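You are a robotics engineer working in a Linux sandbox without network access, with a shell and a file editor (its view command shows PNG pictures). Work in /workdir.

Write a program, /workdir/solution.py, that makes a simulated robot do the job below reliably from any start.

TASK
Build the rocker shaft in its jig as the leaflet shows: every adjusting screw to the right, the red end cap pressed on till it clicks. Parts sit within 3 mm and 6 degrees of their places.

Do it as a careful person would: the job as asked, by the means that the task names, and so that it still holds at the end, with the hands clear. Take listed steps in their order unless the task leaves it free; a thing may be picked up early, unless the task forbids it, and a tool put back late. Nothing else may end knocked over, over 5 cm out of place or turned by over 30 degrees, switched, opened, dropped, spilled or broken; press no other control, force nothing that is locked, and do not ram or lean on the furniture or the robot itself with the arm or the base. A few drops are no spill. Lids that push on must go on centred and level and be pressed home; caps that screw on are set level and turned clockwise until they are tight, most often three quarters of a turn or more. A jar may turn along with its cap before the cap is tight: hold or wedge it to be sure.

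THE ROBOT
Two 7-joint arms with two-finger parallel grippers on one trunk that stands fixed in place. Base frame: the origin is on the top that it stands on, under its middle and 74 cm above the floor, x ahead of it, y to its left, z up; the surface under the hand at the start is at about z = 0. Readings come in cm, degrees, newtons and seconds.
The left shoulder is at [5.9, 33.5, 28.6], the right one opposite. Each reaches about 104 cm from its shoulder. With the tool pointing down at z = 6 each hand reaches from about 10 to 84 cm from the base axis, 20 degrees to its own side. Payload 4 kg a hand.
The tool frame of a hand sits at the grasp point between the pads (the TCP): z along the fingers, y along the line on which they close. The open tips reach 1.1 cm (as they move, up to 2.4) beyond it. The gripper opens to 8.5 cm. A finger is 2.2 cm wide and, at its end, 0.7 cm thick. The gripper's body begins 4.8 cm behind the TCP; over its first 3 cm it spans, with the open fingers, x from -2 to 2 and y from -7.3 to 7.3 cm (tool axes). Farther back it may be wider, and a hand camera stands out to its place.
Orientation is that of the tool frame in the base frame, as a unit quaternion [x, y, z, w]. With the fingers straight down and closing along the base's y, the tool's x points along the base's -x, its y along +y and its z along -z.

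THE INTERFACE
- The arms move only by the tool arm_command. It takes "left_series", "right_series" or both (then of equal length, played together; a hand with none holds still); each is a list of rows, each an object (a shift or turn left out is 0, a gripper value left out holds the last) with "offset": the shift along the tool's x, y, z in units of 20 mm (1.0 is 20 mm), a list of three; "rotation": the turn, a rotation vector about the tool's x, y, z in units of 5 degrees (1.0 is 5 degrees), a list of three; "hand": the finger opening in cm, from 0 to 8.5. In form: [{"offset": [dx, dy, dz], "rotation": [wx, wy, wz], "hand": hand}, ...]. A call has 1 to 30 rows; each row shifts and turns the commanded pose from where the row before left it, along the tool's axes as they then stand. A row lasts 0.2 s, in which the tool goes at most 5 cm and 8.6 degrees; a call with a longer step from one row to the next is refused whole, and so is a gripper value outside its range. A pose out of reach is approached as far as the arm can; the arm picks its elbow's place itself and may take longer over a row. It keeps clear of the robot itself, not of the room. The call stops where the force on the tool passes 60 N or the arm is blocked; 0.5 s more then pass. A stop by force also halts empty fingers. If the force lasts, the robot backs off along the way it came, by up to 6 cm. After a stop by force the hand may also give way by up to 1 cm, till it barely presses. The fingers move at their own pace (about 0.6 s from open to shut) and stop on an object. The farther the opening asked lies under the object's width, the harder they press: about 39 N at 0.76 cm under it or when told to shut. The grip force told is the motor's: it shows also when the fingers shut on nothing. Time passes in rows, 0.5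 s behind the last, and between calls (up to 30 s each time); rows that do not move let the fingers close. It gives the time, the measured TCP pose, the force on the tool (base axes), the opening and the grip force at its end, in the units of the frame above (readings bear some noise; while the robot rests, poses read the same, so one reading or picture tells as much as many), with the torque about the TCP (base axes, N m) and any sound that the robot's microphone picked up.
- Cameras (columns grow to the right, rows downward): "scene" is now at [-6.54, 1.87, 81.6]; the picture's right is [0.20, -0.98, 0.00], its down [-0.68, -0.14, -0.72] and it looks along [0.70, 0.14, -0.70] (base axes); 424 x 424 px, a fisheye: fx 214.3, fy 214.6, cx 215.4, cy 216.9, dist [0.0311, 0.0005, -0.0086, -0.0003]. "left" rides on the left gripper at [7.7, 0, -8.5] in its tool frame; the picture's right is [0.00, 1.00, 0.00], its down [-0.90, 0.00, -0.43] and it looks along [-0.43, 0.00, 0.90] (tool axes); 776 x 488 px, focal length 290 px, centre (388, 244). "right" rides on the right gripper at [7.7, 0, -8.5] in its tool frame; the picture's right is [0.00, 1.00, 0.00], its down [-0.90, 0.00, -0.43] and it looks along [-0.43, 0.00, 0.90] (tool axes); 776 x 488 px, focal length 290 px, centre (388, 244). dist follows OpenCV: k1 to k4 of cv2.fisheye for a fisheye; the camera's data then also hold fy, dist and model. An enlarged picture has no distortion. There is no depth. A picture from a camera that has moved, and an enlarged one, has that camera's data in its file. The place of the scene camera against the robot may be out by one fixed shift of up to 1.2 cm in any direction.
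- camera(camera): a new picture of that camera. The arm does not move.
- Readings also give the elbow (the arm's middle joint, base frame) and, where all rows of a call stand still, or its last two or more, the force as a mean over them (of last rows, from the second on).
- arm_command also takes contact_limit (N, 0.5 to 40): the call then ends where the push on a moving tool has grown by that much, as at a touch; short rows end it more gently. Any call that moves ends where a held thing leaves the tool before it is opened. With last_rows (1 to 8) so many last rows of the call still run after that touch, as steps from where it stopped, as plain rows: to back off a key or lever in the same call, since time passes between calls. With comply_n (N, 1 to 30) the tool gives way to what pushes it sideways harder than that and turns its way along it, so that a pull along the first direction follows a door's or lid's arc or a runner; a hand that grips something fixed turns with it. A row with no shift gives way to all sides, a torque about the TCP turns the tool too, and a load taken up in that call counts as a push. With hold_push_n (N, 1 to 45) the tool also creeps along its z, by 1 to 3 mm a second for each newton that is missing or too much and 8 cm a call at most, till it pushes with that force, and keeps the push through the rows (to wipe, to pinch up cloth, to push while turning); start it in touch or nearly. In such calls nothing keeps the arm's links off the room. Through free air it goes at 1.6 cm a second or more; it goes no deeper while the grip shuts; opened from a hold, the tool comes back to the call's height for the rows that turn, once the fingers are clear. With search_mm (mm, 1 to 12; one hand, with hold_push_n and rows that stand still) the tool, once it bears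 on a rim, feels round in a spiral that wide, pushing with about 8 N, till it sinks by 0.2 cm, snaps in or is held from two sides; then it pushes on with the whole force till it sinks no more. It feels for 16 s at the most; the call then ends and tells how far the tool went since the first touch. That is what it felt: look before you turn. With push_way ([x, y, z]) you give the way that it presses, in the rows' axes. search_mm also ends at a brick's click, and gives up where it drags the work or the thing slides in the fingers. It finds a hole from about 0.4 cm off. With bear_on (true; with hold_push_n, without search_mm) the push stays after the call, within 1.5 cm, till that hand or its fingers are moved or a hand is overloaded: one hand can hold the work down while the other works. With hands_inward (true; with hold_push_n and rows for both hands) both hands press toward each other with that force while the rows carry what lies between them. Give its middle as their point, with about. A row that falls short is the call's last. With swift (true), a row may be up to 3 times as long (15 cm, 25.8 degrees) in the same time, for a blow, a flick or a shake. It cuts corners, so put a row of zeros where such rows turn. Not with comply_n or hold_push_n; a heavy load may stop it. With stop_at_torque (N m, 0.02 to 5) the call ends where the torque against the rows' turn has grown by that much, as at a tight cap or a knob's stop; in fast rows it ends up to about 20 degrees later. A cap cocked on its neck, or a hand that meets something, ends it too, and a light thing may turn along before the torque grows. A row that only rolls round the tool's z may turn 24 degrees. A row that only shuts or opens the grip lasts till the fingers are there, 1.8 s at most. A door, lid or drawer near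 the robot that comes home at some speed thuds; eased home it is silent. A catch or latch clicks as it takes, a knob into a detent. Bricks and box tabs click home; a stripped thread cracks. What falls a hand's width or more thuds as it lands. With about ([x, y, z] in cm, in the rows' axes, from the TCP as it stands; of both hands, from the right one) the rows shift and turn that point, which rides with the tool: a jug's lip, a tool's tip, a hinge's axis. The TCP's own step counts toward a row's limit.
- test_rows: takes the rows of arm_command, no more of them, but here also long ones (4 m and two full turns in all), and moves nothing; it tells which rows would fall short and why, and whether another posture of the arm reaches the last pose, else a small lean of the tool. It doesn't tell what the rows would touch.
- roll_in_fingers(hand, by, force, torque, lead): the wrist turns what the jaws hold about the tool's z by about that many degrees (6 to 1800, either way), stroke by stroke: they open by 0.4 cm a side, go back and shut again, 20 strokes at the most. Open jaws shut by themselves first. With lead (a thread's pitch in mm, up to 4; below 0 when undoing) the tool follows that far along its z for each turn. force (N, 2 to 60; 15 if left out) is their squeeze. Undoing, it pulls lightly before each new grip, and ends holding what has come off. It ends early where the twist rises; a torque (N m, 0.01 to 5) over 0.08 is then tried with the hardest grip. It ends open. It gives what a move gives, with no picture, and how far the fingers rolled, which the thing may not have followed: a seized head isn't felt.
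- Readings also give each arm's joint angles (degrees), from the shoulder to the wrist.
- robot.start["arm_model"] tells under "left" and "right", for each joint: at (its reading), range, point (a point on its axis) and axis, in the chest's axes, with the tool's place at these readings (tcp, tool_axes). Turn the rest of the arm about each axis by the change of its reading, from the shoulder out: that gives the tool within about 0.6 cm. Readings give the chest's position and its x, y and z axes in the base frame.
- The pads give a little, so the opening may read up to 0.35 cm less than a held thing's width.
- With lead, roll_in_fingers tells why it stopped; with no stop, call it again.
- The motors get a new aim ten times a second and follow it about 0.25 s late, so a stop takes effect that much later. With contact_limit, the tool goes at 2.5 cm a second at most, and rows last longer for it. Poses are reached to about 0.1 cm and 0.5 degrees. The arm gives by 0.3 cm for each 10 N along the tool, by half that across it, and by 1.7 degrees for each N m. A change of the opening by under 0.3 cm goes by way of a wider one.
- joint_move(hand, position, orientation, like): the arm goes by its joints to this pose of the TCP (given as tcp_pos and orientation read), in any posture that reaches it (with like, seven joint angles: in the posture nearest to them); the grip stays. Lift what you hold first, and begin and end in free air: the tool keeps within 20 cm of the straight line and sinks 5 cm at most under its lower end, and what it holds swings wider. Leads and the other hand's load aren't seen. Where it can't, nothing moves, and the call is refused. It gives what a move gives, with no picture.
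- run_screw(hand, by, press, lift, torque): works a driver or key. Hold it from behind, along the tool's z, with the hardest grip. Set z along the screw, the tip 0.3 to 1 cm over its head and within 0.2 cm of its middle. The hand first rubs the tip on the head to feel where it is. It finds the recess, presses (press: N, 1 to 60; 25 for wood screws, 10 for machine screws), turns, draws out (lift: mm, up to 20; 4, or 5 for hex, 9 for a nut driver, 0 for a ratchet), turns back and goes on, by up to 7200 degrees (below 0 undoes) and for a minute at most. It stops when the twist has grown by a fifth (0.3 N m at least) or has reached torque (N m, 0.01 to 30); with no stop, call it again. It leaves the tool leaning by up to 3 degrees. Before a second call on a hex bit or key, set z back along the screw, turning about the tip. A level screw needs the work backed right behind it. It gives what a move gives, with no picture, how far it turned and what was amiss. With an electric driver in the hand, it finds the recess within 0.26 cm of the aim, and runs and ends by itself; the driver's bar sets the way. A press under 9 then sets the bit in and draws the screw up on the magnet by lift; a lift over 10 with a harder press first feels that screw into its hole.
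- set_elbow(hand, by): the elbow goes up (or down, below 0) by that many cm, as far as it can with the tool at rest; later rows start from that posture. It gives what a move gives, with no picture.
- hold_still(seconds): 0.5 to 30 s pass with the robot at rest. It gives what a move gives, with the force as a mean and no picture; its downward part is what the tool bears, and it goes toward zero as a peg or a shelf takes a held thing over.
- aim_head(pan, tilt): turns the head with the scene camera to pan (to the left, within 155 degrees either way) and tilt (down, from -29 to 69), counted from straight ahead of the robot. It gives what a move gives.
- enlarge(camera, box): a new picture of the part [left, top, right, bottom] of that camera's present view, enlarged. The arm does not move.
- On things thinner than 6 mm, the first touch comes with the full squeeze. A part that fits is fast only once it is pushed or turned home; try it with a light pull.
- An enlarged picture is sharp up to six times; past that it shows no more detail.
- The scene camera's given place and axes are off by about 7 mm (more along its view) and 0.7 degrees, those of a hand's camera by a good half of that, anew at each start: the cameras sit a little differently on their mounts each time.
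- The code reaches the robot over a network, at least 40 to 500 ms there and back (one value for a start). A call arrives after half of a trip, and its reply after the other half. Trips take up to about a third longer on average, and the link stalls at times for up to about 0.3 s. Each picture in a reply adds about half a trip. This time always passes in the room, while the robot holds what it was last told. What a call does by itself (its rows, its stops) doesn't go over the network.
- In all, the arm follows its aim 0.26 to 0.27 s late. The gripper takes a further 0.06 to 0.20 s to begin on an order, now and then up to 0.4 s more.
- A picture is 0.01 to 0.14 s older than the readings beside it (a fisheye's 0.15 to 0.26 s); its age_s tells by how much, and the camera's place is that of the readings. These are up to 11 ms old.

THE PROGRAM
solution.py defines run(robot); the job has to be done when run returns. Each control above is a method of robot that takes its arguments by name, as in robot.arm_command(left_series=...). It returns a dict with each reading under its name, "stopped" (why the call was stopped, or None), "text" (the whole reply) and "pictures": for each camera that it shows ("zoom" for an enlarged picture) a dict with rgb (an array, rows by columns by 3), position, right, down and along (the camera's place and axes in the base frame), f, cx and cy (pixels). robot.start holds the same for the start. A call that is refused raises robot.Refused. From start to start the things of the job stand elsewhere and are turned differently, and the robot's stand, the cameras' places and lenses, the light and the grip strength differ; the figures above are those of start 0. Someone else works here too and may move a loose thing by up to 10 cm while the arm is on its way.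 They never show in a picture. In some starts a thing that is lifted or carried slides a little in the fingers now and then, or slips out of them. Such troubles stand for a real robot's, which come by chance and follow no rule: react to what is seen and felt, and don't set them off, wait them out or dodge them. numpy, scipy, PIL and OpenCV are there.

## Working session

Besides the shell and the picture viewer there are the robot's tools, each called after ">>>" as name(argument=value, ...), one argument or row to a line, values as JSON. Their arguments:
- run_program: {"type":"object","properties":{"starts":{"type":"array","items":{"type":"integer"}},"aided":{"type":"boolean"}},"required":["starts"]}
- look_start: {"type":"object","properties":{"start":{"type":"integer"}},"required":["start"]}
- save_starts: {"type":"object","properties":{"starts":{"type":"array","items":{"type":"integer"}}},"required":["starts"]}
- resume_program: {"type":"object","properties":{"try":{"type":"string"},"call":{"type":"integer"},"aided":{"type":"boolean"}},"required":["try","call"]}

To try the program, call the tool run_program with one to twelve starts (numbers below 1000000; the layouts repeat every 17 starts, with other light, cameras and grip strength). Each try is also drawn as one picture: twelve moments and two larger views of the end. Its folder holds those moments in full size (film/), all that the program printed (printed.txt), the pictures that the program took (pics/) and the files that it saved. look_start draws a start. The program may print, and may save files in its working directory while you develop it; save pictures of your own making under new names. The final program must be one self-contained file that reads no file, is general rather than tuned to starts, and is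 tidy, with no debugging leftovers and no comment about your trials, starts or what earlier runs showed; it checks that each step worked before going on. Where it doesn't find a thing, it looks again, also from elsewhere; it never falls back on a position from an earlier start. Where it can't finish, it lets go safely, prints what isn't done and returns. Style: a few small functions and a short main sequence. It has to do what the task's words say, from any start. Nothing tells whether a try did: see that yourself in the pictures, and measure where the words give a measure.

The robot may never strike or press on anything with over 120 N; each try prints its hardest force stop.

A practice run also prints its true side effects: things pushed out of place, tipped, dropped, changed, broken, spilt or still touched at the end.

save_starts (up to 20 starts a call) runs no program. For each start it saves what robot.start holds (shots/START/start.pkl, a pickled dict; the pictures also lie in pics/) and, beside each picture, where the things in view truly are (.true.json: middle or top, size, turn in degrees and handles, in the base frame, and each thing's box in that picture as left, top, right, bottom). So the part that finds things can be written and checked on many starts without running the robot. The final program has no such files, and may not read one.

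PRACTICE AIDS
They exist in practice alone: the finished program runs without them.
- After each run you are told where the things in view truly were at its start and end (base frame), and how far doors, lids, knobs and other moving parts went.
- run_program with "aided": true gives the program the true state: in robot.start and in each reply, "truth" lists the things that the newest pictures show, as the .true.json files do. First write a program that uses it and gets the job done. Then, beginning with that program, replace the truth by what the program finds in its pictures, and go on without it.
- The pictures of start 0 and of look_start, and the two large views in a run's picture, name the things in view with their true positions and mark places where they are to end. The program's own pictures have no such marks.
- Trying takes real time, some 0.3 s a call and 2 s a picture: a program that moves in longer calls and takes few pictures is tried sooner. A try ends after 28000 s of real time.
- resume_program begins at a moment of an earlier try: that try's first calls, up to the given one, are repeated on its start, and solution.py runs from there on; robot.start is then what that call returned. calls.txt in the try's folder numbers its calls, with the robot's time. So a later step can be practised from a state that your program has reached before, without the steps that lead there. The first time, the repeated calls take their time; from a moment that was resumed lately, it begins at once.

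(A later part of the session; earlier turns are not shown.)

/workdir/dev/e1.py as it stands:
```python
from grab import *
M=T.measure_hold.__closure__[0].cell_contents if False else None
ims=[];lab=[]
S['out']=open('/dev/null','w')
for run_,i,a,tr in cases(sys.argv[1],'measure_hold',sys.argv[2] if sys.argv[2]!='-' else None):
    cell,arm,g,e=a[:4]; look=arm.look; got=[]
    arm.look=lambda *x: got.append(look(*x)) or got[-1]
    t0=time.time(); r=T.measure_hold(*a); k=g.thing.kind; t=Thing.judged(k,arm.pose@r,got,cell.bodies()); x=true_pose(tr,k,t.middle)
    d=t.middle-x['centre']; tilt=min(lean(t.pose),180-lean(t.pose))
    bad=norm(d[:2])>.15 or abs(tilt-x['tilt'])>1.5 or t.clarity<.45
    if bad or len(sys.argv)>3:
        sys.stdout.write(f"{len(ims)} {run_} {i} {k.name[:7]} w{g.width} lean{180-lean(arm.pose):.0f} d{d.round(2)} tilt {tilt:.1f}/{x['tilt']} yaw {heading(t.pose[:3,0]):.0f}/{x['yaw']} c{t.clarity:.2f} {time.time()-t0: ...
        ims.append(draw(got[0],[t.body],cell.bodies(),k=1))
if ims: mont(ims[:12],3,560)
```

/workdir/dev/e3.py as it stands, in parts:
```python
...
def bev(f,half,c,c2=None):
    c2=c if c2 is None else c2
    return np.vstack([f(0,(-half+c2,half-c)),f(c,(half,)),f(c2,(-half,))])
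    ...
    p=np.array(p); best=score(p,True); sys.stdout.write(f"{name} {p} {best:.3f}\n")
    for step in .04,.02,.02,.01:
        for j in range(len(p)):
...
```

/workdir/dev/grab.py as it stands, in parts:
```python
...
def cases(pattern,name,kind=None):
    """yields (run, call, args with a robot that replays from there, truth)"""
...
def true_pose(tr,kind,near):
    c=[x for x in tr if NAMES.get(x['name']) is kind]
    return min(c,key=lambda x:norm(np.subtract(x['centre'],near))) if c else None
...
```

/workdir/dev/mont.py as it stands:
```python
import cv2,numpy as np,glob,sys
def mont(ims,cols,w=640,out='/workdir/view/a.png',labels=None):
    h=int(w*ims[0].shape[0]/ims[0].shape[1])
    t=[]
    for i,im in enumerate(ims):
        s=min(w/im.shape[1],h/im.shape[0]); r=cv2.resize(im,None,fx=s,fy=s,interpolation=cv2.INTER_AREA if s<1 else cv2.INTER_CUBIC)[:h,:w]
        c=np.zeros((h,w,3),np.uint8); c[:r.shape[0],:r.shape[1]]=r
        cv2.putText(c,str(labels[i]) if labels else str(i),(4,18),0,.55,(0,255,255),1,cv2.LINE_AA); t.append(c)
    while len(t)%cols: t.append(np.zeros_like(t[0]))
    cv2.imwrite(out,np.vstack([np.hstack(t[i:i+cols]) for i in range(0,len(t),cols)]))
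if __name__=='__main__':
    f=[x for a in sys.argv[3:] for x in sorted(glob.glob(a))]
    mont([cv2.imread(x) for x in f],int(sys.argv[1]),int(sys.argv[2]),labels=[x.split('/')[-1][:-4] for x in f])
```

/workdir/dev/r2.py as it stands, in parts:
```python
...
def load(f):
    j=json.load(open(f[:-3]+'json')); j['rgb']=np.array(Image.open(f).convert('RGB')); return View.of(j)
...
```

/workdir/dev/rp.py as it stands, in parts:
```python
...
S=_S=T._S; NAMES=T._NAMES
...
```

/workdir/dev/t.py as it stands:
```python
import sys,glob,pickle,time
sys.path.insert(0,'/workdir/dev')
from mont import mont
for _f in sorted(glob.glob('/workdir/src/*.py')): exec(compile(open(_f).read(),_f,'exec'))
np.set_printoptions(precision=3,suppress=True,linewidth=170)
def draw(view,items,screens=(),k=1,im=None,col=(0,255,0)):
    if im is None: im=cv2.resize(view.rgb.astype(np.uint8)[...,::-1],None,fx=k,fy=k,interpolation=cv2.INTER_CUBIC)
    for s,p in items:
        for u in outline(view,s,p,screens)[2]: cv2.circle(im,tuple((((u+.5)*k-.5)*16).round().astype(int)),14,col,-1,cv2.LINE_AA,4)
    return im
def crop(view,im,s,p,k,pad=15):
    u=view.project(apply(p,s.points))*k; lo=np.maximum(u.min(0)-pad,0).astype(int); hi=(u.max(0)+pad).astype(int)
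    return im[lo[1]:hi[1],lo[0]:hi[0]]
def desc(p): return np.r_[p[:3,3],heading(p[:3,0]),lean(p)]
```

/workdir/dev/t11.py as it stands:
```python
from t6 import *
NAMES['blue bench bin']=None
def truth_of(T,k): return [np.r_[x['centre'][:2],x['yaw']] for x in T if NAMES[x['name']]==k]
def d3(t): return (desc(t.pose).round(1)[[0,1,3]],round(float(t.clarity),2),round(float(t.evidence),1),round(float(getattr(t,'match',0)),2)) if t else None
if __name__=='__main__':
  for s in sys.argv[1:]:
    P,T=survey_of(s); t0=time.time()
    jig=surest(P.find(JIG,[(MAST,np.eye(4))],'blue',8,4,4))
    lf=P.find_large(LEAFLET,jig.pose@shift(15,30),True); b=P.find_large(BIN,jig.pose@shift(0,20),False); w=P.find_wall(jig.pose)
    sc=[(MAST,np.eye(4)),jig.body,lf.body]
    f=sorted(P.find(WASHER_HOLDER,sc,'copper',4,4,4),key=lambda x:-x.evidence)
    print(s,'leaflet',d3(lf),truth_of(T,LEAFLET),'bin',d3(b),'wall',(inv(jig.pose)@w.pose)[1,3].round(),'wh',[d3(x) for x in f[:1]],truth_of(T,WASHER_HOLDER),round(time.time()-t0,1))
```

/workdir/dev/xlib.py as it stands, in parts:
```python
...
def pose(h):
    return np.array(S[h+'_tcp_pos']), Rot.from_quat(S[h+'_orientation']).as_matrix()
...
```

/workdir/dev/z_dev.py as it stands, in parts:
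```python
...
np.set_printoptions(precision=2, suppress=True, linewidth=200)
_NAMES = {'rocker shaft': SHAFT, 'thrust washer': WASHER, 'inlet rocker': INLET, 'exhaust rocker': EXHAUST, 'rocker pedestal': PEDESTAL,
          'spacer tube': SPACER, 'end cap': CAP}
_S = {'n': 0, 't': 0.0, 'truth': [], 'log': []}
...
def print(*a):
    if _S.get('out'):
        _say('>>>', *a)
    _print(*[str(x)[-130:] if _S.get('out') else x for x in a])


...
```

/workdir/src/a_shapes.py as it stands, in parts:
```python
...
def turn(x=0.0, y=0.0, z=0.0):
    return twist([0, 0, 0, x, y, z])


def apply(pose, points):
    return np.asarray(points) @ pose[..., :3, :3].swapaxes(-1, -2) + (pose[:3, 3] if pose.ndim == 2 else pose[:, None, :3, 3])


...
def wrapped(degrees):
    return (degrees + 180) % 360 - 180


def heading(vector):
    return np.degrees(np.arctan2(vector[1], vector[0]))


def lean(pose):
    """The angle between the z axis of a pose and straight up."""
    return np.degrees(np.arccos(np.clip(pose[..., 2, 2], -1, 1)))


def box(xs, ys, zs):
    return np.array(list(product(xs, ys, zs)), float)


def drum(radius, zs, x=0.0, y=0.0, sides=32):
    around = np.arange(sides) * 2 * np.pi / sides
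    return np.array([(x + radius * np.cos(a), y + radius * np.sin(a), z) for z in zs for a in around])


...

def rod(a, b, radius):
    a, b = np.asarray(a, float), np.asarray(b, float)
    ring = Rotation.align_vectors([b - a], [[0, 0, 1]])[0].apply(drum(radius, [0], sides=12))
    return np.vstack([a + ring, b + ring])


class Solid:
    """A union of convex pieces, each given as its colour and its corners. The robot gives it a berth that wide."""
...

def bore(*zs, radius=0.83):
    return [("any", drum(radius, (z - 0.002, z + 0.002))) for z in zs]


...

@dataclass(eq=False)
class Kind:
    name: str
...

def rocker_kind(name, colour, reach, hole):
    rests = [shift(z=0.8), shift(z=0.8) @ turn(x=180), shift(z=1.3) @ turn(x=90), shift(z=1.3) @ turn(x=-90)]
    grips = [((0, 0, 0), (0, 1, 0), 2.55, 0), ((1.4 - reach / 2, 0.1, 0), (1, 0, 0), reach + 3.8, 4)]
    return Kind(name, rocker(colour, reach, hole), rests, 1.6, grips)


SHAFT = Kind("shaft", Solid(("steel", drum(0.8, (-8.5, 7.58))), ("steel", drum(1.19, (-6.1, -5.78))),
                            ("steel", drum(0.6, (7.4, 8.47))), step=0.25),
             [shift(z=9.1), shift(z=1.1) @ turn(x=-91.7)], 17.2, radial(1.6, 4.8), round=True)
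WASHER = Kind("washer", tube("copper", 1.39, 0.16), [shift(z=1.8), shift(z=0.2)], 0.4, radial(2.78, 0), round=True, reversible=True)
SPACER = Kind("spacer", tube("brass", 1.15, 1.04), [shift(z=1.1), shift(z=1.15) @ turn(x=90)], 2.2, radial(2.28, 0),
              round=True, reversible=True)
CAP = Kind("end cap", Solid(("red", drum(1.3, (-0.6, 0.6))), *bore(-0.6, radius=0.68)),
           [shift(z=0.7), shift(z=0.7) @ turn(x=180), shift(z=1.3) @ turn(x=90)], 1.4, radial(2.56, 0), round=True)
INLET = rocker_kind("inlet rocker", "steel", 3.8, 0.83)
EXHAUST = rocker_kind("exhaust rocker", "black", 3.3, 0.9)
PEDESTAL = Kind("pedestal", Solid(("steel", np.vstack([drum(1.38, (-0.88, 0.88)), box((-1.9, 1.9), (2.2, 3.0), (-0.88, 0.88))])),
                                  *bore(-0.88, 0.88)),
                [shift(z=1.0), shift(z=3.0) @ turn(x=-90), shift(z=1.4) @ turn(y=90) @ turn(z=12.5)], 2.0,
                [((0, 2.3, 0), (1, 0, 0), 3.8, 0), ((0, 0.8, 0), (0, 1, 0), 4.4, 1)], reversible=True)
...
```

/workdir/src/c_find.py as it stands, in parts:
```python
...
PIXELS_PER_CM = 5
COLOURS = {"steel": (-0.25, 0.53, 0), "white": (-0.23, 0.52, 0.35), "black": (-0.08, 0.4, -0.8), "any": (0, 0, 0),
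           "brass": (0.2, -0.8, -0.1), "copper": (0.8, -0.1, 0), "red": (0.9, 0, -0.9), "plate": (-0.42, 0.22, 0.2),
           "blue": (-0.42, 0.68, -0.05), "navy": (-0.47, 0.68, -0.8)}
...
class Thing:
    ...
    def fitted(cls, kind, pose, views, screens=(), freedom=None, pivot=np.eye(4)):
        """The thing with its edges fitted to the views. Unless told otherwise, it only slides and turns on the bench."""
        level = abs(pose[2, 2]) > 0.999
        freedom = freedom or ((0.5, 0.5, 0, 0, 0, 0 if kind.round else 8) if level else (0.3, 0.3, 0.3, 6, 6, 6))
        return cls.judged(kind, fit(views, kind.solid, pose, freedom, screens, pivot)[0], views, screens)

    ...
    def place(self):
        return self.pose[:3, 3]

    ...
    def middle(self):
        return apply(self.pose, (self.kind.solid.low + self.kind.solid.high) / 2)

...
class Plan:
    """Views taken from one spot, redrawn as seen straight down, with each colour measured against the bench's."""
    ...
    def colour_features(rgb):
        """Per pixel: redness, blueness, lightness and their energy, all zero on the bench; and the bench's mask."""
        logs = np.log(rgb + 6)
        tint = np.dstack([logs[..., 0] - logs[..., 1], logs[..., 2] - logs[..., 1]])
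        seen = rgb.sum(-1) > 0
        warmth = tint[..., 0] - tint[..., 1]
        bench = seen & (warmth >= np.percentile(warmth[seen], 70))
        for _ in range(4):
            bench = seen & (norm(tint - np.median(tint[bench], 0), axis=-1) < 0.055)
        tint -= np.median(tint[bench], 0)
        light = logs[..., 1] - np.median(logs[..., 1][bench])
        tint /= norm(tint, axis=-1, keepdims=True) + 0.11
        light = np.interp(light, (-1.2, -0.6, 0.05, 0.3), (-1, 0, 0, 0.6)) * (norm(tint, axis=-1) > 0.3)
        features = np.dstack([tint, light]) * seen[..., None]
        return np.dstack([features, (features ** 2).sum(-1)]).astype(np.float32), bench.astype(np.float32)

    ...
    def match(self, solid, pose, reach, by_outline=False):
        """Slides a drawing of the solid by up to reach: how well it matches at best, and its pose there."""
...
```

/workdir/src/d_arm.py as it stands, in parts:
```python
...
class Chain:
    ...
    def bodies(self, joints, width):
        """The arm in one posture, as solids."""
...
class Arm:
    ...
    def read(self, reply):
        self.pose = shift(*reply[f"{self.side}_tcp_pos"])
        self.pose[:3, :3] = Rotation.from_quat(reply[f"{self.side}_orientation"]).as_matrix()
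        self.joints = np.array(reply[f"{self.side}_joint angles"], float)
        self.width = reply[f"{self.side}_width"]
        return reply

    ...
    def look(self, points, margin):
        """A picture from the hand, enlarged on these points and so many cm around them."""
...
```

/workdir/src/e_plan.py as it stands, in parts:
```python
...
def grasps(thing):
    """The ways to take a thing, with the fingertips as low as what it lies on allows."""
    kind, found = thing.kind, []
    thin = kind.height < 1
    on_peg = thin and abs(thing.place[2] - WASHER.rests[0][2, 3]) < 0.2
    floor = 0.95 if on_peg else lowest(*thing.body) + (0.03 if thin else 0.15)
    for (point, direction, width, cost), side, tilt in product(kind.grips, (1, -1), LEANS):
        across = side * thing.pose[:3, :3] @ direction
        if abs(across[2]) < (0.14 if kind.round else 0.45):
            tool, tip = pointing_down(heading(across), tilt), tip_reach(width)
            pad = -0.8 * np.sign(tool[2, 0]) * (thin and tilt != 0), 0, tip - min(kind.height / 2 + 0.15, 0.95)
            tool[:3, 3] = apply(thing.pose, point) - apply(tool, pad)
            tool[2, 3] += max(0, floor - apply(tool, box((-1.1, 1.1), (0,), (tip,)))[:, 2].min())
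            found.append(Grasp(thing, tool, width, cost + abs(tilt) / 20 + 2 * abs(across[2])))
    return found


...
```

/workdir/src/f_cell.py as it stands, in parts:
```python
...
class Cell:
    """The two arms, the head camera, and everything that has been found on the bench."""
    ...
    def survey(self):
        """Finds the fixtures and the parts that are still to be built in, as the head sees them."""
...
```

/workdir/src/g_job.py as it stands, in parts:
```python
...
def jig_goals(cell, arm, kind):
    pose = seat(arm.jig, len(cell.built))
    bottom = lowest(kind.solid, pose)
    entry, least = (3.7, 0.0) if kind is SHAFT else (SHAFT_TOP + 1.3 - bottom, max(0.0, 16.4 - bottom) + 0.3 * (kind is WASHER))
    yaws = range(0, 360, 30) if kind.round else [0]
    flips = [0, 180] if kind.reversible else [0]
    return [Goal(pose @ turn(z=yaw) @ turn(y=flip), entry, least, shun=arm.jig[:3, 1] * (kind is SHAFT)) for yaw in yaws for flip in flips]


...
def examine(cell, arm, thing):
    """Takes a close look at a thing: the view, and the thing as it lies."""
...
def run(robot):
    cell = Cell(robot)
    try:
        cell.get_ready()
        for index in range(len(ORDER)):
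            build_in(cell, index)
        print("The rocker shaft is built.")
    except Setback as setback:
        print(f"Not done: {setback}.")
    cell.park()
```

```bash
cd /workdir/dev && python3 - <<'EOF'
s=open('e3.py').read()
s=s.replace("M={","""def m_rock(R,h,c,b,ha,ca,Ra,rs,rv,yv,reach,rp,hp,yp):
    ay=turn(x=-90)
    return Solid(('steel',bev(lambda i,z:drum(R-i,z),h,c)),
                 ('steel',bev(lambda i,z:np.vstack([drum(Ra-i,z),drum(rs-i,z,2.7)]),ha,ca)),
                 ('steel',bev(lambda i,z:np.vstack([drum(Ra-i,z),drum(rv-i,z,-reach,yv)]),ha,ca)),
                 ("steel", drum(rp, (-hp, hp), -reach, yp)),
                 ("brass", apply(ay, np.vstack([drum(0.34, (-1.7, 1.35), 2.7, sides=16), drum(0.18, (1.55,), 2.7, sides=16)]))),
                 ("brass", apply(ay, drum(0.62, (-1.1, -0.6), 2.7, sides=6))),*bore(-h,h,radius=b))
M={'inlet rocker':(m_rock,[1.32,.8,.08,.92,.48,.08,1.2,.6,.45,.2,3.8,.49,.53,.46]),'exhaust rocker':(m_rock,[1.32,.8,.08,.92,.48,.08,1.2,.6,.45,.2,3.3,.49,.53,.46]),""")
s=s.replace("for step in .04,.02,.02,.01:","for step in .04,.02,.02:")
open('e3.py','w').write(s)
EOF
(timeout 550 python3 e3.py 'inlet rocker' > /tmp/a.txt &  timeout 550 python3 e3.py 'exhaust rocker' > /tmp/b.txt; wait); cat /tmp/a.txt /tmp/b.txt
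```

```text
   [ 0.03 -0.05  0.  ] 0.55 free [ 0.03 -0.02  0.04] 0.2/0
   [-0.11 -0.01  0.01] 0.52 free [-0.11 -0.09  0.11] 0.6/1
   [0.02 0.1  0.01] 0.55 free [0.02 0.07 0.05] 1.4/2
   [ 0.05 -0.06  0.01] 0.52 free [ 0.05 -0.02  0.06] 0.5/1
   [ 0.04 -0.11  0.01] 0.55 free [ 0.03 -0.05  0.08] 0.3/0
   [ 0.01 -0.11  0.01] 0.59 free [ 0.01 -0.06  0.04] 0.1/0
inlet rocker [1.32 0.8  0.08 0.92 0.48 0.08 1.2  0.6  0.45 0.2  3.8  0.49 0.53 0.46] 0.548
   [ 0.02 -0.05  0.  ] 0.57 free [ 0.02 -0.05  0.01] 0.3/0
   [-0.11 -0.03  0.01] 0.55 free [-0.12 -0.11  0.12] 0.9/1
   [0.02 0.09 0.01] 0.58 free [0.02 0.04 0.07] 1.7/2
   [ 0.04 -0.06  0.01] 0.56 free [ 0.04 -0.04  0.03] 0.7/1
   [ 0.03 -0.1   0.  ] 0.58 free [ 0.03 -0.09  0.03] 0.3/0
   [ 0.01 -0.1   0.01] 0.62 free [ 0.   -0.09  0.02] 0.1/0
inlet rocker [1.3  0.8  0.08 0.92 0.5  0.08 1.2  0.6  0.45 0.22 3.82 0.51 0.55 0.46] 0.575
   [-0.05 -0.08  0.  ] 0.57 free [-0.04 -0.11  0.05] 1.2/1
   [ 0.04 -0.03 -0.  ] 0.61 free [ 0.04 -0.02 -0.02] 0.2/0
   [ 0.1  -0.11  0.01] 0.59 free [ 0.1  -0.04  0.06] 0.5/0
   [-0.1  -0.03  0.02] 0.57 free [-0.1  -0.12  0.14] 0.2/0
   [-0.09 -0.05  0.01] 0.61 free [-0.09 -0.1   0.07] 0.7/0
exhaust rocker [1.32 0.8  0.08 0.92 0.48 0.08 1.2  0.6  0.45 0.2  3.3  0.49 0.53 0.46] 0.590
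   [-0.05 -0.09  0.  ] 0.60 free [-0.05 -0.1   0.01] 1.3/1
   [ 0.04 -0.04 -0.01] 0.61 free [ 0.04 -0.01 -0.05] 0.4/0
   [ 0.1  -0.09  0.  ] 0.64 free [ 0.1  -0.11 -0.01] 0.3/0
   [-0.1  -0.04  0.01] 0.63 free [-0.1  -0.11  0.11] 0.4/0
   [-0.1  -0.06  0.  ] 0.63 free [-0.1  -0.08  0.03] 0.8/0
exhaust rocker [1.3  0.82 0.08 0.92 0.5  0.08 1.2  0.6  0.45 0.2  3.3  0.51 0.55 0.46] 0.624
```

```bash
cd /workdir && cp -r src /workdir/src_017 && python3 - <<'EOF'
p='src/a_shapes.py'; s=open(p).read()
s=s.replace('''def rod(a, b, radius):''','''def bevelled(half, *circles, bevel=0.08):
    """The hull of circles, each a radius and a middle, drawn out along z and bevelled at both ends."""
    return np.vstack([drum(radius - cut, (cut - bevel + half, bevel - cut - half), x, y, 32 if radius > 0.3 else 8)
                      for radius, x, y in circles for cut in (0, bevel)])


def rod(a, b, radius):''')
old=s[s.index('def bore('):s.index('@dataclass(eq=False)\nclass Kind')]
s=s.replace(old,'''def bore(*zs, radius=0.92):
    return [("any", drum(radius, (z - 0.002, z + 0.002))) for z in zs]


def tube(colour, radius, half, bevel):
    return Solid((colour, bevelled(half, (radius, 0, 0), bevel=bevel)), *bore(-half, half))


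def rocker(colour, reach):
    along_y = turn(x=-90)
    return Solid((colour, bevelled(0.81, (1.31, 0, 0))),
                 (colour, bevelled(0.5, (1.2, 0, 0), (0.6, 2.7, 0))),
                 (colour, bevelled(0.5, (1.2, 0, 0), (0.45, -reach, 0.2))),
                 ("steel", drum(0.51, (-0.55, 0.55), -reach, 0.46)),
                 ("brass", apply(along_y, np.vstack([drum(0.34, (-1.7, 1.35), 2.7, sides=16), drum(0.18, (1.55,), 2.7, sides=16)]))),
                 ("brass", apply(along_y, drum(0.62, (-1.1, -0.6), 2.7, sides=6))),
                 *bore(-0.81, 0.81))


''')
s=s.replace('def rocker_kind(name, colour, reach, hole):','def rocker_kind(name, colour, reach):').replace('rocker(colour, reach, hole), rests','rocker(colour, reach), rests')
s=s.replace('tube("copper", 1.39, 0.16)','tube("copper", 1.41, 0.2, 0.04)').replace('tube("brass", 1.15, 1.04)','tube("brass", 1.19, 1.1, 0.08)')
s=s.replace('Solid(("red", drum(1.3, (-0.6, 0.6))), *bore(-0.6, radius=0.68))','Solid(("red", np.vstack([drum(1.32, (-0.68, 0.55)), drum(1.19, (0.68,))])), *bore(-0.68, radius=0.72))')
s=s.replace('"steel", 3.8, 0.83)','"steel", 3.8)').replace('"black", 3.3, 0.9)','"black", 3.3)')
s=s.replace('''Solid(("steel", np.vstack([drum(1.38, (-0.88, 0.88)), box((-1.9, 1.9), (2.2, 3.0), (-0.88, 0.88))])),
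                                  *bore(-0.88, 0.88)),''','''Solid(("steel", bevelled(1.01, (1.42, 0, 0), *product([0.1], (-1.82, 1.82), (2.25, 2.92)))),
                                  *bore(-1.01, 1.01)),''')
open(p,'w').write(s)
p='src/e_plan.py'; s=open(p).read()
s=s.replace('(0.03 if thin else 0.15)','(0.07 if thin else 0.25)')
open(p,'w').write(s)
p='src/g_job.py'; s=open(p).read()
s=s.replace('SHAFT_TOP + 1.3 - bottom, max(0.0, 16.4 - bottom)','SHAFT_TOP + 1.2 - bottom, max(0.0, 16.3 - bottom)')
open(p,'w').write(s)
EOF
cd dev; python3 e1.py '017*' - all
```

```text
0 017_start0 76 shaft w1.6 lean0 d[-0.09 -0.07  0.03] tilt 0.1/0 yaw 60/-120.0 c0.61 0.2s
1 017_start0 104 washer w2.78 lean0 d[-0.01 -0.02 -0.04] tilt 0.6/1 yaw 0/-105.0 c0.67 0.1s
2 017_start0 153 inlet r w2.55 lean0 d[ 0.02 -0.03  0.  ] tilt 0.3/0 yaw -90/-89.0 c0.61 0.2s
3 017_start0 227 pedesta w4.4 lean20 d[ 0.02 -0.06  0.02] tilt 0.9/1 yaw -91/-90.0 c0.74 0.1s
4 017_start0 237 pedesta w4.4 lean29 d[-0.03 -0.05 -0.01] tilt 9.5/9 yaw -92/-92.0 c0.74 0.1s
5 017_start0 267 exhaust w2.55 lean0 d[-0.04 -0.1   0.04] tilt 1.1/1 yaw -90/-90.0 c0.68 0.2s
6 017_start0 295 spacer w2.28 lean0 d[-0.14 -0.03 -0.11] tilt 3.0/1 yaw 0/-46.0 c0.67 0.1s
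7 017_start0 325 inlet r w2.55 lean1 d[-0.11 -0.08  0.1 ] tilt 0.6/1 yaw -90/-90.0 c0.63 0.1s
8 017_start0 352 pedesta w3.8 lean0 d[-0.07 -0.09 -0.01] tilt 4.7/5 yaw -90/-90.0 c0.76 0.1s
9 017_start0 498 exhaust w7.1 lean45 d[-0.04 -0.06  0.04] tilt 89.8/90 yaw 135/135.0 c0.69 0.1s
10 017_start17 62 shaft w1.6 lean0 d[ 0.12 -0.07 -0.06] tilt 0.5/1 yaw 60/-120.0 c0.66 0.1s
11 017_start17 85 washer w2.78 lean0 d[ 0.01  0.03 -0.07] tilt 0.9/1 yaw -0/-107.0 c0.69 0.1s
12 017_start17 106 inlet r w2.55 lean2 d[0.02 0.08 0.04] tilt 1.3/2 yaw -91/-90.0 c0.64 0.1s
13 017_start17 148 pedesta w3.8 lean0 d[-0.03  0.04 -0.02] tilt 0.5/1 yaw -91/-91.0 c0.75 0.1s
14 017_start17 175 exhaust w2.55 lean0 d[ 0.04 -0.   -0.04] tilt 0.3/0 yaw -91/-90.0 c0.71 0.1s
15 017_start17 200 spacer w2.28 lean0 d[ 0.07 -0.08  0.  ] tilt 0.4/0 yaw -0/-46.0 c0.62 0.1s
16 017_start17 325 inlet r w2.55 lean0 d[ 0.04 -0.03  0.03] tilt 0.8/1 yaw -90/-90.0 c0.61 0.2s
17 017_start17 347 pedesta w3.8 lean0 d[-0.02  0.05 -0.04] tilt 0.0/0 yaw -91/-91.0 c0.74 0.1s
18 017_start17 378 exhaust w2.55 lean20 d[ 0.1  -0.09  0.01] tilt 0.3/0 yaw -90/-90.0 c0.70 0.1s
19 017_start17 406 washer w2.78 lean0 d[-0.01  0.01  0.03] tilt 0.9/1 yaw -0/-107.0 c0.70 0.1s
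20 017_start17 430 end cap w2.56 lean0 d[ 0.02  0.07 -0.02] tilt 0.4/1 yaw -1/-116.0 c0.76 0.1s
21 017_start17 434 end cap w2.56 lean1 d[ 0.01  0.07 -0.04] tilt 0.4/0 yaw -1/-116.0 c0.76 0.1s
22 017_start17 439 end cap w2.56 lean0 d[ 0.04  0.16 -0.01] tilt 0.5/0 yaw -1/-116.0 c0.76 0.1s
23 017_start17 443 end cap w2.56 lean0 d[ 0.09  0.13 -0.06] tilt 0.2/0 yaw -1/-116.0 c0.76 0.1s
24 017_start6 69 shaft w1.6 lean1 d[-0.   -0.08  0.01] tilt 0.9/1 yaw 60/-120.0 c0.69 0.1s
25 017_start6 96 washer w2.78 lean0 d[-0.09 -0.09 -0.08] tilt 1.8/2 yaw 0/-83.0 c0.79 0.1s
26 017_start6 118 inlet r w2.55 lean0 d[ 0.03 -0.07  0.04] tilt 0.2/0 yaw -89/-89.0 c0.62 0.1s
27 017_start6 139 pedesta w3.8 lean0 d[-0.04 -0.05 -0.05] tilt 0.2/0 yaw -90/-90.0 c0.68 0.1s
28 017_start6 169 exhaust w2.55 lean0 d[-0.1  -0.11  0.13] tilt 0.2/0 yaw -90/-90.0 c0.74 0.1s
29 017_start6 194 spacer w2.28 lean0 d[-0.07 -0.14 -0.04] tilt 3.9/0 yaw -0/26.0 c0.66 0.1s
30 017_start6 221 inlet r w2.55 lean20 d[ 0.01 -0.09 -0.  ] tilt 0.3/0 yaw -90/-90.0 c0.67 0.1s
31 017_start6 250 pedesta w3.8 lean0 d[ 0.   -0.02 -0.01] tilt 0.5/0 yaw -89/-88.0 c0.70 0.1s
32 017_start6 277 exhaust w2.55 lean0 d[-0.09 -0.08  0.05] tilt 0.6/0 yaw -90/-90.0 c0.70 0.1s
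33 017_start6 302 washer w2.78 lean0 d[-0.05 -0.01  0.05] tilt 0.7/1 yaw 0/-82.0 c0.70 0.1s
34 017_start6 324 end cap w2.56 lean0 d[-0.09 -0.04 -0.04] tilt 0.7/1 yaw -0/136.0 c0.71 0.1s
```

```bash
cd /workdir/dev && cat > e4.py <<'EOF'
"""examine evaluation"""
from grab import *
ims=[]
S['out']=open('/dev/null','w')
for run_,i,a,tr in cases(sys.argv[1],'examine',sys.argv[2] if sys.argv[2]!='-' else None):
    cell,arm,th=a; look=arm.look; got=[]
    arm.look=lambda *x: got.append(look(*x)) or got[-1]
    t0=time.time(); k=th.kind; x=true_pose(tr,k,th.middle)
    try: t=T.examine(*a)[1]
    except T.Setback: t=None
    d=t.middle-x['centre'] if t and x else np.zeros(3)
    bad=t is None or norm(d[:2])>.2 or t.clarity<.5
    if bad or len(sys.argv)>3:
        sys.stdout.write(f"{len(ims)} {run_} {i} {k.name[:7]} prior{desc(th.pose).round(1)} "+(f"d{d.round(2)} yaw {heading(t.pose[:3,0]):.0f} lean {lean(t.pose):.0f} c{t.clarity:.2f}" if t else 'NONE')+f" TRUE {x and (x['centre'],x['yaw'],x['tilt'])} {time.time()-t0:.1f}s\n")
    if bad:
        im=draw(got[0],[th.body],cell.bodies(th),k=1,col=(255,0,0))
        ims.append(draw(got[0],[t.body],cell.bodies(t),k=1,im=im) if t else im)
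if ims: mont(ims[:12],3,560)
EOF
python3 e4.py '017*' -
```

```text
0 017_start0 119 inlet r prior[ 39.2  19.3   0.8 -14.5   0. ] NONE TRUE ([38.6, 19.3, 0.8], -9.0, 0) 0.8s
1 017_start0 169 pedesta prior[  14.2    2.8    1.  -104.4    0. ] NONE TRUE ([15.1, 2.6, 1.0], -104.0, 0) 0.1s
2 017_start0 193 pedesta prior[  14.2    2.8    1.  -104.4    0. ] NONE TRUE ([15.1, 2.6, 1.0], -104.0, 0) 0.1s
3 017_start17 191 spacer prior[51.8 20.9  1.1  0.   0. ] d[0.06 0.02 0.  ] yaw 0 lean 0 c0.47 TRUE ([51.6, 20.9, 1.1], -46.0, 0) 0.3s
4 017_start6 185 spacer prior[20.4 20.2  1.1  0.   0. ] d[-0.09 -0.06  0.  ] yaw 0 lean 0 c0.49 TRUE ([20.5, 20.2, 1.1], 26.0, 0) 0.3s
```

View /workdir/view/a.png

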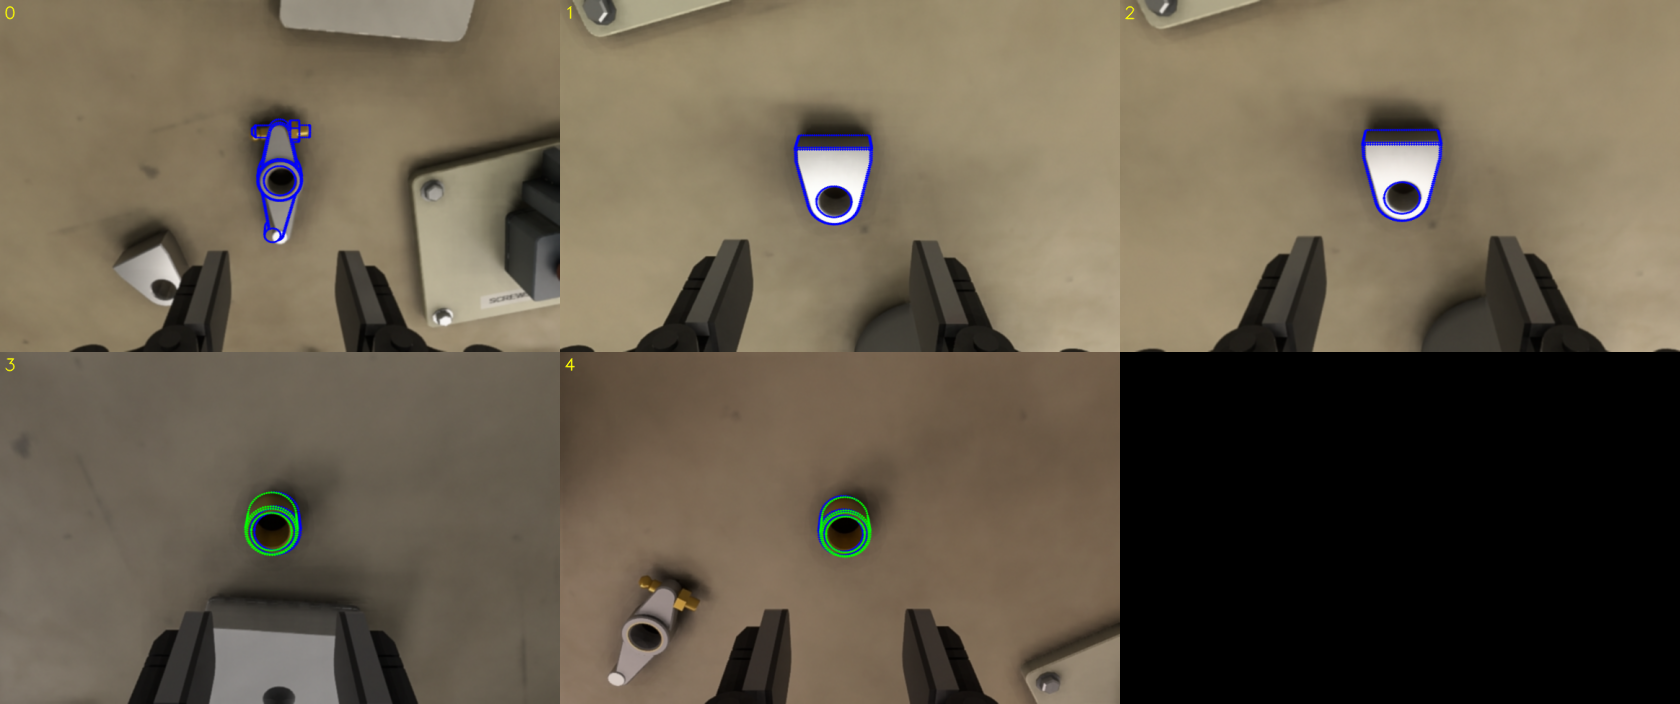

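```bash
cd /workdir/dev && cat > e5.py <<'EOF'
from grab import *
ims=[]
S['out']=open('/dev/null','w')
for run_,i,a,tr in cases('017_start0','examine'):
    if i not in (119,169): continue
    cell,arm,th=a; view=arm.look(th.points,7)
    plan=Plan([view],th.place[:2]-18,th.place[:2]+18)
    sys.stdout.write(f"{plan.match(*th.body,2)[0]} {Thing.fitted(th.kind,th.pose,[view],cell.bodies(th)).clarity}\n")
    ims+=[plan.view.rgb.astype(np.uint8)[...,::-1],np.clip(plan.features[...,:3]*127+127,0,255).astype(np.uint8),np.dstack([plan.bench*255]*3).astype(np.uint8)]
mont(ims,3,400)
EOF
python3 e5.py
```

```text
0.2479800581932068 0.553027745817237
0.18057775497436523 0.6288677207682826
```

View /workdir/view/a.png

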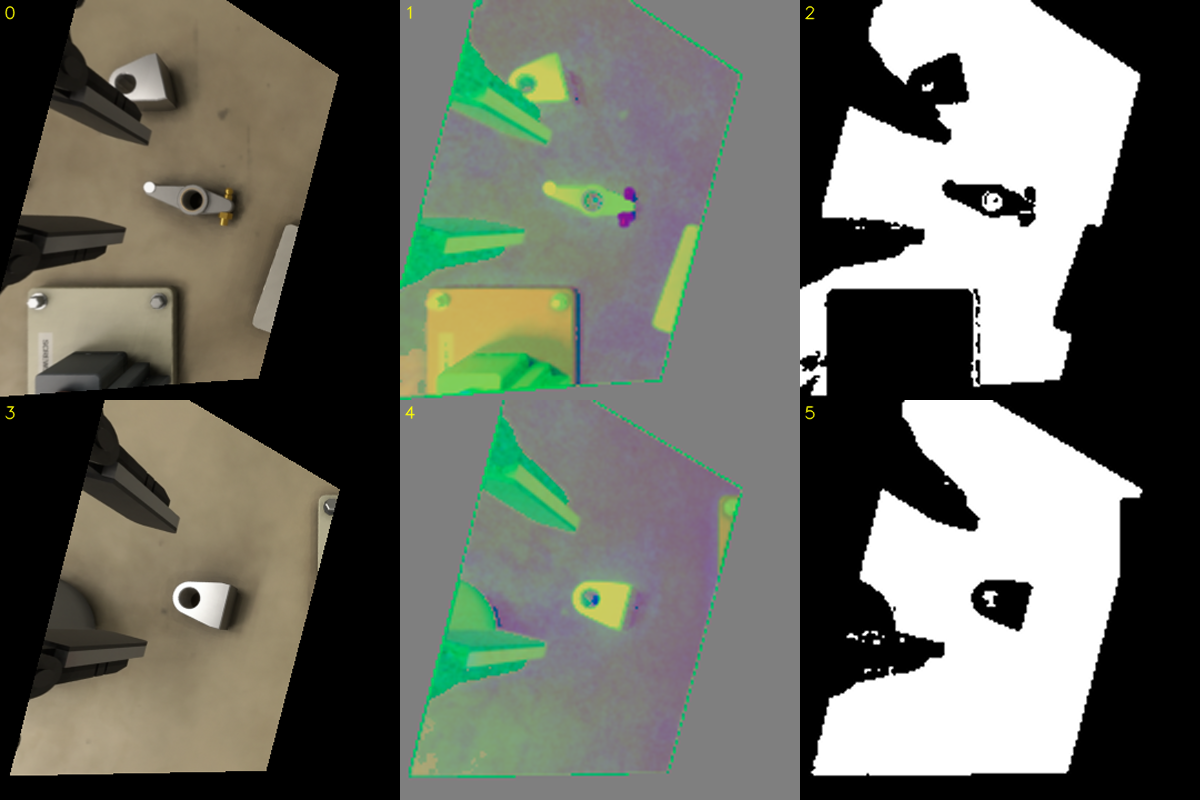

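```bash
cd /workdir/dev && ls; cat t12.py; python3 - <<'EOF'
import pickle
x=pickle.load(open('/workdir/runs/009_start17/x5.pkl','rb'))
def show(o,d=0):
    if isinstance(o,dict): return {k:show(v,d+1) for k,v in list(o.items())[:12]} if d<2 else list(o)[:8]
    if isinstance(o,(list,tuple)): return [len(o),show(o[0],d+1)] if o else []
    return type(o).__name__
print(show(x))
EOF
```

```text
aim.py
ba.py
c0left.pkl
cal0.pkl
cal1.pkl
calls.py
dims.py
e1.py
e2.py
e3.py
e4.py
e5.py
grab.py
k1.py
mont.py
r1.py
r2.py
r3.py
rp.py
t.py
t1.py
t10.py
t11.py
t12.py
t13.py
t14.py
t15.py
t16.py
t2.py
t3.py
t4.py
t5.py
t6.py
t7.py
t8.py
t9.py
v1.py
v2.py
v3.py
v4.py
v5.py
v6.py
vis.py
x1.py
x2.py
x3.py
x4.py
x5.py
x6.py
x7.py
xkin.py
xlib.py
z_dev.py
from t11 import *
for s in sys.argv[1:]:
    P,T=survey_of(s); t0=time.time()
    sc=[(MAST,np.eye(4))]+[(Solid(("white",rod((5.9,y,0),(5.9,y,35),5.5))),np.eye(4)) for y in (33.5,-33.5)]
    jig=surest(P.find(JIG,sc,None,'blue',8,4,4))
    lf=P.find_leaflet(jig.pose); b=P.find_bin(); w=P.find_wall(jig.pose)
    sc+=[jig.body,lf.body,w.body,b.body]
    sh=surest(P.find(SHAFT_HOLDER,sc,None,None,14,5,4)); wh=surest(P.find(WASHER_HOLDER,sc,None,'copper',4,4,4))
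    sc+=[sh.body,wh.body]
    shaft=Thing.fitted(SHAFT,sh.pose@SHAFT.rests[0],[P.view],sc); sc.append(shaft.body)
    t1=time.time(); F=[]
    K=P.find_parts(ORDER[1:],sc)
    print(s,round(t1-t0,1),round(time.time()-t1,1),len(K))
    for x in K:
        tr=[t for t in truth_of(T,x.kind) if norm(t[:2]-x.place[:2])<4]
        dy=(desc(x.pose)[3]-tr[0][2]+180)%360-180 if tr and not x.kind.round else 0
        ok=tr and x.pose[2,2]>.99 and abs(dy)<5 and abs(x.place[2]-x.kind.rests[0][2,3])<.1
        if not ok or x.evidence<1.2 or x.clarity<.42: print('    ','ok ' if ok else 'BAD',x.kind.name,desc(x.pose).round(1),d3(x)[1:],round(dy,1),[(desc(y.pose)[[2,4]].round(1),d3(y)[1:]) for y in F if y is not x and y.kind==x.kind and norm(y.place-x.place)<2])
    for k in (WASHER,SPACER,CAP,INLET,EXHAUST,PEDESTAL):
        for t in truth_of(T,k):
            if not any(x.kind==k and norm(t[:2]-x.place[:2])<4 for x in K): print('     MISS',k.name,t,[d3(y) for y in F if y.kind==k and norm(y.place[:2]-t[:2])<4])
[10, {'position': 'ndarray', 'right': 'ndarray', 'down': 'ndarray', 'along': 'ndarray', 'f': 'float', 'cx': 'float', 'cy': 'float', 'fy': 'float', 'dist': 'ndarray', 'model': 'str', 'age_s': 'float', 'rgb': 'ndarray'}]
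```

```bash
cd /workdir/dev && cat t11.py x5.py; sed -n 1,30p t15.py
```

```text
from t6 import *
NAMES['blue bench bin']=None
def truth_of(T,k): return [np.r_[x['centre'][:2],x['yaw']] for x in T if NAMES[x['name']]==k]
def d3(t): return (desc(t.pose).round(1)[[0,1,3]],round(float(t.clarity),2),round(float(t.evidence),1),round(float(getattr(t,'match',0)),2)) if t else None
if __name__=='__main__':
  for s in sys.argv[1:]:
    P,T=survey_of(s); t0=time.time()
    jig=surest(P.find(JIG,[(MAST,np.eye(4))],'blue',8,4,4))
    lf=P.find_large(LEAFLET,jig.pose@shift(15,30),True); b=P.find_large(BIN,jig.pose@shift(0,20),False); w=P.find_wall(jig.pose)
    sc=[(MAST,np.eye(4)),jig.body,lf.body]
    f=sorted(P.find(WASHER_HOLDER,sc,'copper',4,4,4),key=lambda x:-x.evidence)
    print(s,'leaflet',d3(lf),truth_of(T,LEAFLET),'bin',d3(b),'wall',(inv(jig.pose)@w.pose)[1,3].round(),'wh',[d3(x) for x in f[:1]],truth_of(T,WASHER_HOLDER),round(time.time()-t0,1))
def run(robot):
    init(robot)
    upd(robot.aim_head(pan=0,tilt=69))
    r=robot.camera(camera='scene'); keep(r['pictures']['scene'],'scene','scene'); tr=list(r['truth'])
    for v in (-48,48):
        for u in (-96,0,96):
            r=robot.enlarge(camera='scene',box=[215+u-50,217+v-50,215+u+50,217+v+50]); keep(r['pictures']['zoom'],'tile','scene'); tr+=r['truth']
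    for h in ('left','right'):
        snap(h,'start'); tr+=S['truth']
    SHOTS.append(list({(t['name'],tuple(t['centre'])):t for t in tr}.values()))
    save('x5.pkl')
"""planner on true layouts: prints only the hard cases"""
from t13 import *
import t as T, json
def truth(st):
    return pickle.load(open(glob.glob(f'/workdir/runs/*_start{st}/x5.pkl')[0],'rb'))[-1]
def true_cell(st):
    c=ready(st); tr=truth(st); c.loose=[]
    seen=[x for x in tr if NAMES.get(x['name']) in ORDER]
    for x in seen:
        k=NAMES[x['name']]; mid=(k.solid.low+k.solid.high)/2*[1,1,0]
        c.loose.append(Thing(k,shift(*x['centre'])@turn(z=x['yaw'])@shift(*-mid)))
    sh=[x for x in tr if x['name']=='shaft holder'][0]
    d=shift(*(np.array(sh['centre'][:2])-c.fixtures['shaft holder'].place[:2]))
    for n,f in c.fixtures.items(): f.pose=d@f.pose
    for x in tr:
        if x['name']=='washer holder': c.fixtures['washer holder'].pose=shift(*x['centre'][:2])@turn(z=x['yaw'])
    for a in c.arms: c.choose_parking(a); a.jig=c.jig
    return c
def play(c,st,show=3.0):
    out=[]
    for arm in sorted(c.arms, key=lambda arm: abs(arm.pose[1, 3])):
        for b in 20,-70,-160:
            try:
                if not c.view_from(arm,apply(c.jig,[0,0,4]),31,[heading(c.jig[:3,0])+b+m for m in (0,20,-20,40,-40)]): print(st,'noview',arm.side,b)
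            except Setback as e: print(st,'cal',arm.side,e)
    c.park()
    for i,k in enumerate(ORDER):
        ts=[t for t in c.loose if t.kind is k]
        if ts:
            t=min(ts,key=lambda thing: norm(thing.place - c.jig[:3, 3])); t0=time.time(); job=choose_job(c,t); msg=''
```

```bash
cd /workdir/dev && cat t13.py | head -40; sed -n 30,60p t15.py
```

```text
from t11 import *
class Fake:
    Refused=Exception
    def __init__(s,st):
        s.start=pickle.load(open(f'/workdir/shots/{st%17}/start.pkl','rb')); s.D=pickle.load(open(glob.glob(f'/workdir/runs/*_start{st}/x5.pkl')[0],'rb')); s.i=0
    def aim_head(s,**k): pass
    def camera(s,camera): return {'pictures':{'scene':s.D[0]}}
    def enlarge(s,camera,box): s.i+=1; return {'pictures':{'zoom':s.D[1+(s.i-1)%6]}}
def ready(st):
    c=Cell(Fake(st)); c.survey()
    for a in c.arms: c.choose_parking(a); a.jig=c.jig
    return c
def put(a,q): a.joints=q.copy(); a.pose=a.chain.frames(q[None])[0][0]
Arm.swing=put
def jd(job):
    g=job.grasp; P=job.goal.pose@inv(g.hold)
    return f"{job.arm.side[0]} cost {job.cost:.1f} lean {180-lean(g.tool):.0f}>{180-lean(P):.0f} w{g.width} z {job.way[1][2,3]:.0f} roll {apart(g.tool,P)[1]:.0f} q {job.posture.round().astype(int)}"+(' SETDOWN' if not job.goal.final else '')
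if __name__=='__main__':
  for st in map(int,sys.argv[1:]):
    c=ready(st); print('==',st,len(c.loose),[a.chain.frames(a.parking[None])[0][0,:3,3].round() for a in c.arms])
    for arm in sorted(c.arms, key=lambda arm: abs(arm.pose[1, 3])):
        r=[]
        for b in 20,-70,-160:
            try: r.append(c.view_from(arm,apply(c.jig,[0,0,4]),31,[heading(c.jig[:3,0])+b+m for m in (0,20,-20,40,-40)])); r.append(int(arm.joints[6]))
            except Setback as e: r.append(str(e))
        print('  cal',arm.side,r)
    c.park()
    for i,k in enumerate(ORDER):
        ts=[t for t in c.loose if t.kind is k]
        if ts:
            t=min(ts,key=lambda thing: norm(thing.place - c.jig[:3, 3])); t0=time.time(); job=choose_job(c,t); t1=time.time()
            msg=''
            if job:
                job.arm.width=job.grasp.opening
                try: c.send(job.arm,job.posture)
                except Setback as e: msg=str(e); put(job.arm,job.posture)
                t2=time.time(); j2=choose_job(c,t,job)
                msg+=f' {t2-t1:.1f} {time.time()-t2:.1f}'+('' if j2 else ' NO-REPLAN')
                q=job.posture[None]
                for w in [job.grasp.tool,*job.way,shift(z=4)@job.way[-1]]: q=job.arm.chain.follow(q,w[None],15)
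            t=min(ts,key=lambda thing: norm(thing.place - c.jig[:3, 3])); t0=time.time(); job=choose_job(c,t); msg=''
            if job:
                job.arm.width=job.grasp.opening
                try: c.send(job.arm,job.posture)
                except Setback as e: put(job.arm,job.posture); msg=str(e)
                if not choose_job(c,t,job): msg+=' NO-REPLAN'
                q=job.posture[None]
                for w in [job.grasp.tool,*job.way,shift(z=4)@job.way[-1]]: q=job.arm.chain.follow(q,w[None],15)
                put(job.arm,q[0])
            out.append(job.cost if job else 99)
            if msg or out[-1]>show or time.time()-t0>8: print(st,k.name[:8],t.place[:2].round(),round(heading(t.pose[:3,0])),jd(job) if job else 'NONE',f'{time.time()-t0:.0f}s',msg)
            c.update(t)
        c.built.append(Thing(k,seat(c.jig,i)))
    return out
if __name__=='__main__':
    for st in map(int,sys.argv[1:]): play(true_cell(st),st,4.0)
```

```bash
cd /workdir/dev && cat > s1.py <<'EOF'
"""head survey on the saved layouts"""
from t import *
NAMES={'rocker shaft': SHAFT, 'thrust washer': WASHER, 'inlet rocker': INLET, 'exhaust rocker': EXHAUST, 'rocker pedestal': PEDESTAL,'spacer tube': SPACER, 'end cap': CAP}
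class Fake:
    Refused=Exception
    def __init__(s,st):
        s.start=pickle.load(open(f'/workdir/shots/{st%17}/start.pkl','rb')); s.D=pickle.load(open(glob.glob(f'/workdir/runs/*_start{st}/x5.pkl')[0],'rb')); s.i=0
    def aim_head(s,**k): pass
    def camera(s,camera): return {'pictures':{'scene':s.D[0]}}
    def enlarge(s,camera,box): s.i+=1; return {'pictures':{'zoom':s.D[1+(s.i-1)%6]}}
if __name__=='__main__':
  for st in map(int,sys.argv[1:]):
    t0=time.time(); r=Fake(st); c=Cell(r)
    for a in c.arms: a.chain.bodies=lambda *x,a=a: [a.chain.column]
    c.survey(); tr=r.D[-1]; msg=[]; used=[]
    for t in c.loose:
        x=[x for x in tr if NAMES.get(x['name']) is t.kind and norm(np.subtract(x['centre'],t.middle)[:2])<3]; used+=x
        dy=wrapped(heading(t.pose[:3,0])-x[0]['yaw']) if x and not t.kind.round else 0
        if not x or lean(t.pose)>5 or abs(dy)>7 or abs(t.middle[2]-x[0]['centre'][2])>.3: msg.append(f"BAD {t.kind.name[:5]}{desc(t.pose).round().astype(int)} c{t.clarity:.2f} {'dy%.0f'%dy if x else 'none'}")
    msg+=[f"MISS {x['name'][:8]}{x['centre'][:2]}" for x in tr if x['name'] in NAMES and not any(x is u for u in used)]
    print(st,len(c.fixtures),len(c.loose),f'minc {min(t.clarity for t in c.loose):.2f} {time.time()-t0:.0f}s',*msg,flush=True)
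EOF
export OMP_NUM_THREADS=1 OPENBLAS_NUM_THREADS=1
run2() { (python3 s1.py $(seq 17 25) > /tmp/a.txt 2>&1 & python3 s1.py $(seq 26 33) > /tmp/b.txt 2>&1; wait); cat /tmp/a.txt /tmp/b.txt; }
run2
cd /workdir && python3 - <<'EOF'
p='src/c_find.py'; s=open(p).read()
s=s.replace('"steel": (-0.25, 0.53, 0), "white": (-0.23, 0.52, 0.35)','"steel": (-0.25, 0.53, 0.1), "white": (-0.23, 0.52, 0.25)').replace('"plate": (-0.42, 0.22, 0.2)','"plate": (-0.42, 0.22, 0.1)')
s=s.replace('(-1, 0, 0, 0.6))','(-1, 0, 0, 0.3))')
open(p,'w').write(s)
EOF
cd dev; echo; run2
```

```text
17 6 11 minc 0.41 7s
18 6 11 minc 0.48 6s
19 6 11 minc 0.34 10s BAD pedes[-13  59   1 -41  90] c0.34 none MISS rocker p[53.1, 20.3]
20 6 11 minc 0.37 11s BAD exhau[ 13  -1   1  32 180] c0.50 dy-1
21 6 11 minc 0.51 7s
22 6 11 minc 0.46 7s
23 6 11 minc 0.55 7s
24 6 11 minc 0.47 7s
25 6 11 minc 0.52 7s BAD shaft[44 15  9 59  0] c0.54 none BAD inlet[ 25  30   1 -97   0] c0.52 none MISS rocker s[47.2, 15.6] MISS inlet ro[27.7, 32.2]
26 6 11 minc 0.47 7s
27 6 11 minc 0.48 6s
28 6 11 minc 0.51 7s
29 6 11 minc 0.48 7s
30 6 11 minc 0.52 7s
31 6 11 minc 0.44 7s
32 6 11 minc 0.43 7s
33 6 11 minc 0.43 7s

17 6 11 minc 0.41 7s
18 6 11 minc 0.48 7s
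19 6 11 minc 0.36 7s BAD pedes[ 51 -45   1  57   0] c0.36 none MISS rocker p[53.1, 20.3]
20 6 11 minc 0.37 11s BAD exhau[ 13  -1   1  32 180] c0.50 dy-1
21 6 11 minc 0.51 7s
22 6 11 minc 0.46 7s
23 6 11 minc 0.55 7s
24 6 11 minc 0.47 7s
25 6 11 minc 0.52 7s BAD shaft[44 15  9 59  0] c0.54 none BAD inlet[ 25  30   1 -97   0] c0.52 none MISS rocker s[47.2, 15.6] MISS inlet ro[27.7, 32.2]
26 6 11 minc 0.47 7s
27 6 11 minc 0.48 7s
28 6 11 minc 0.51 7s
29 6 11 minc 0.48 7s
30 6 11 minc 0.52 7s
31 6 11 minc 0.48 7s
32 6 11 minc 0.43 7s
33 6 11 minc 0.43 7s
```

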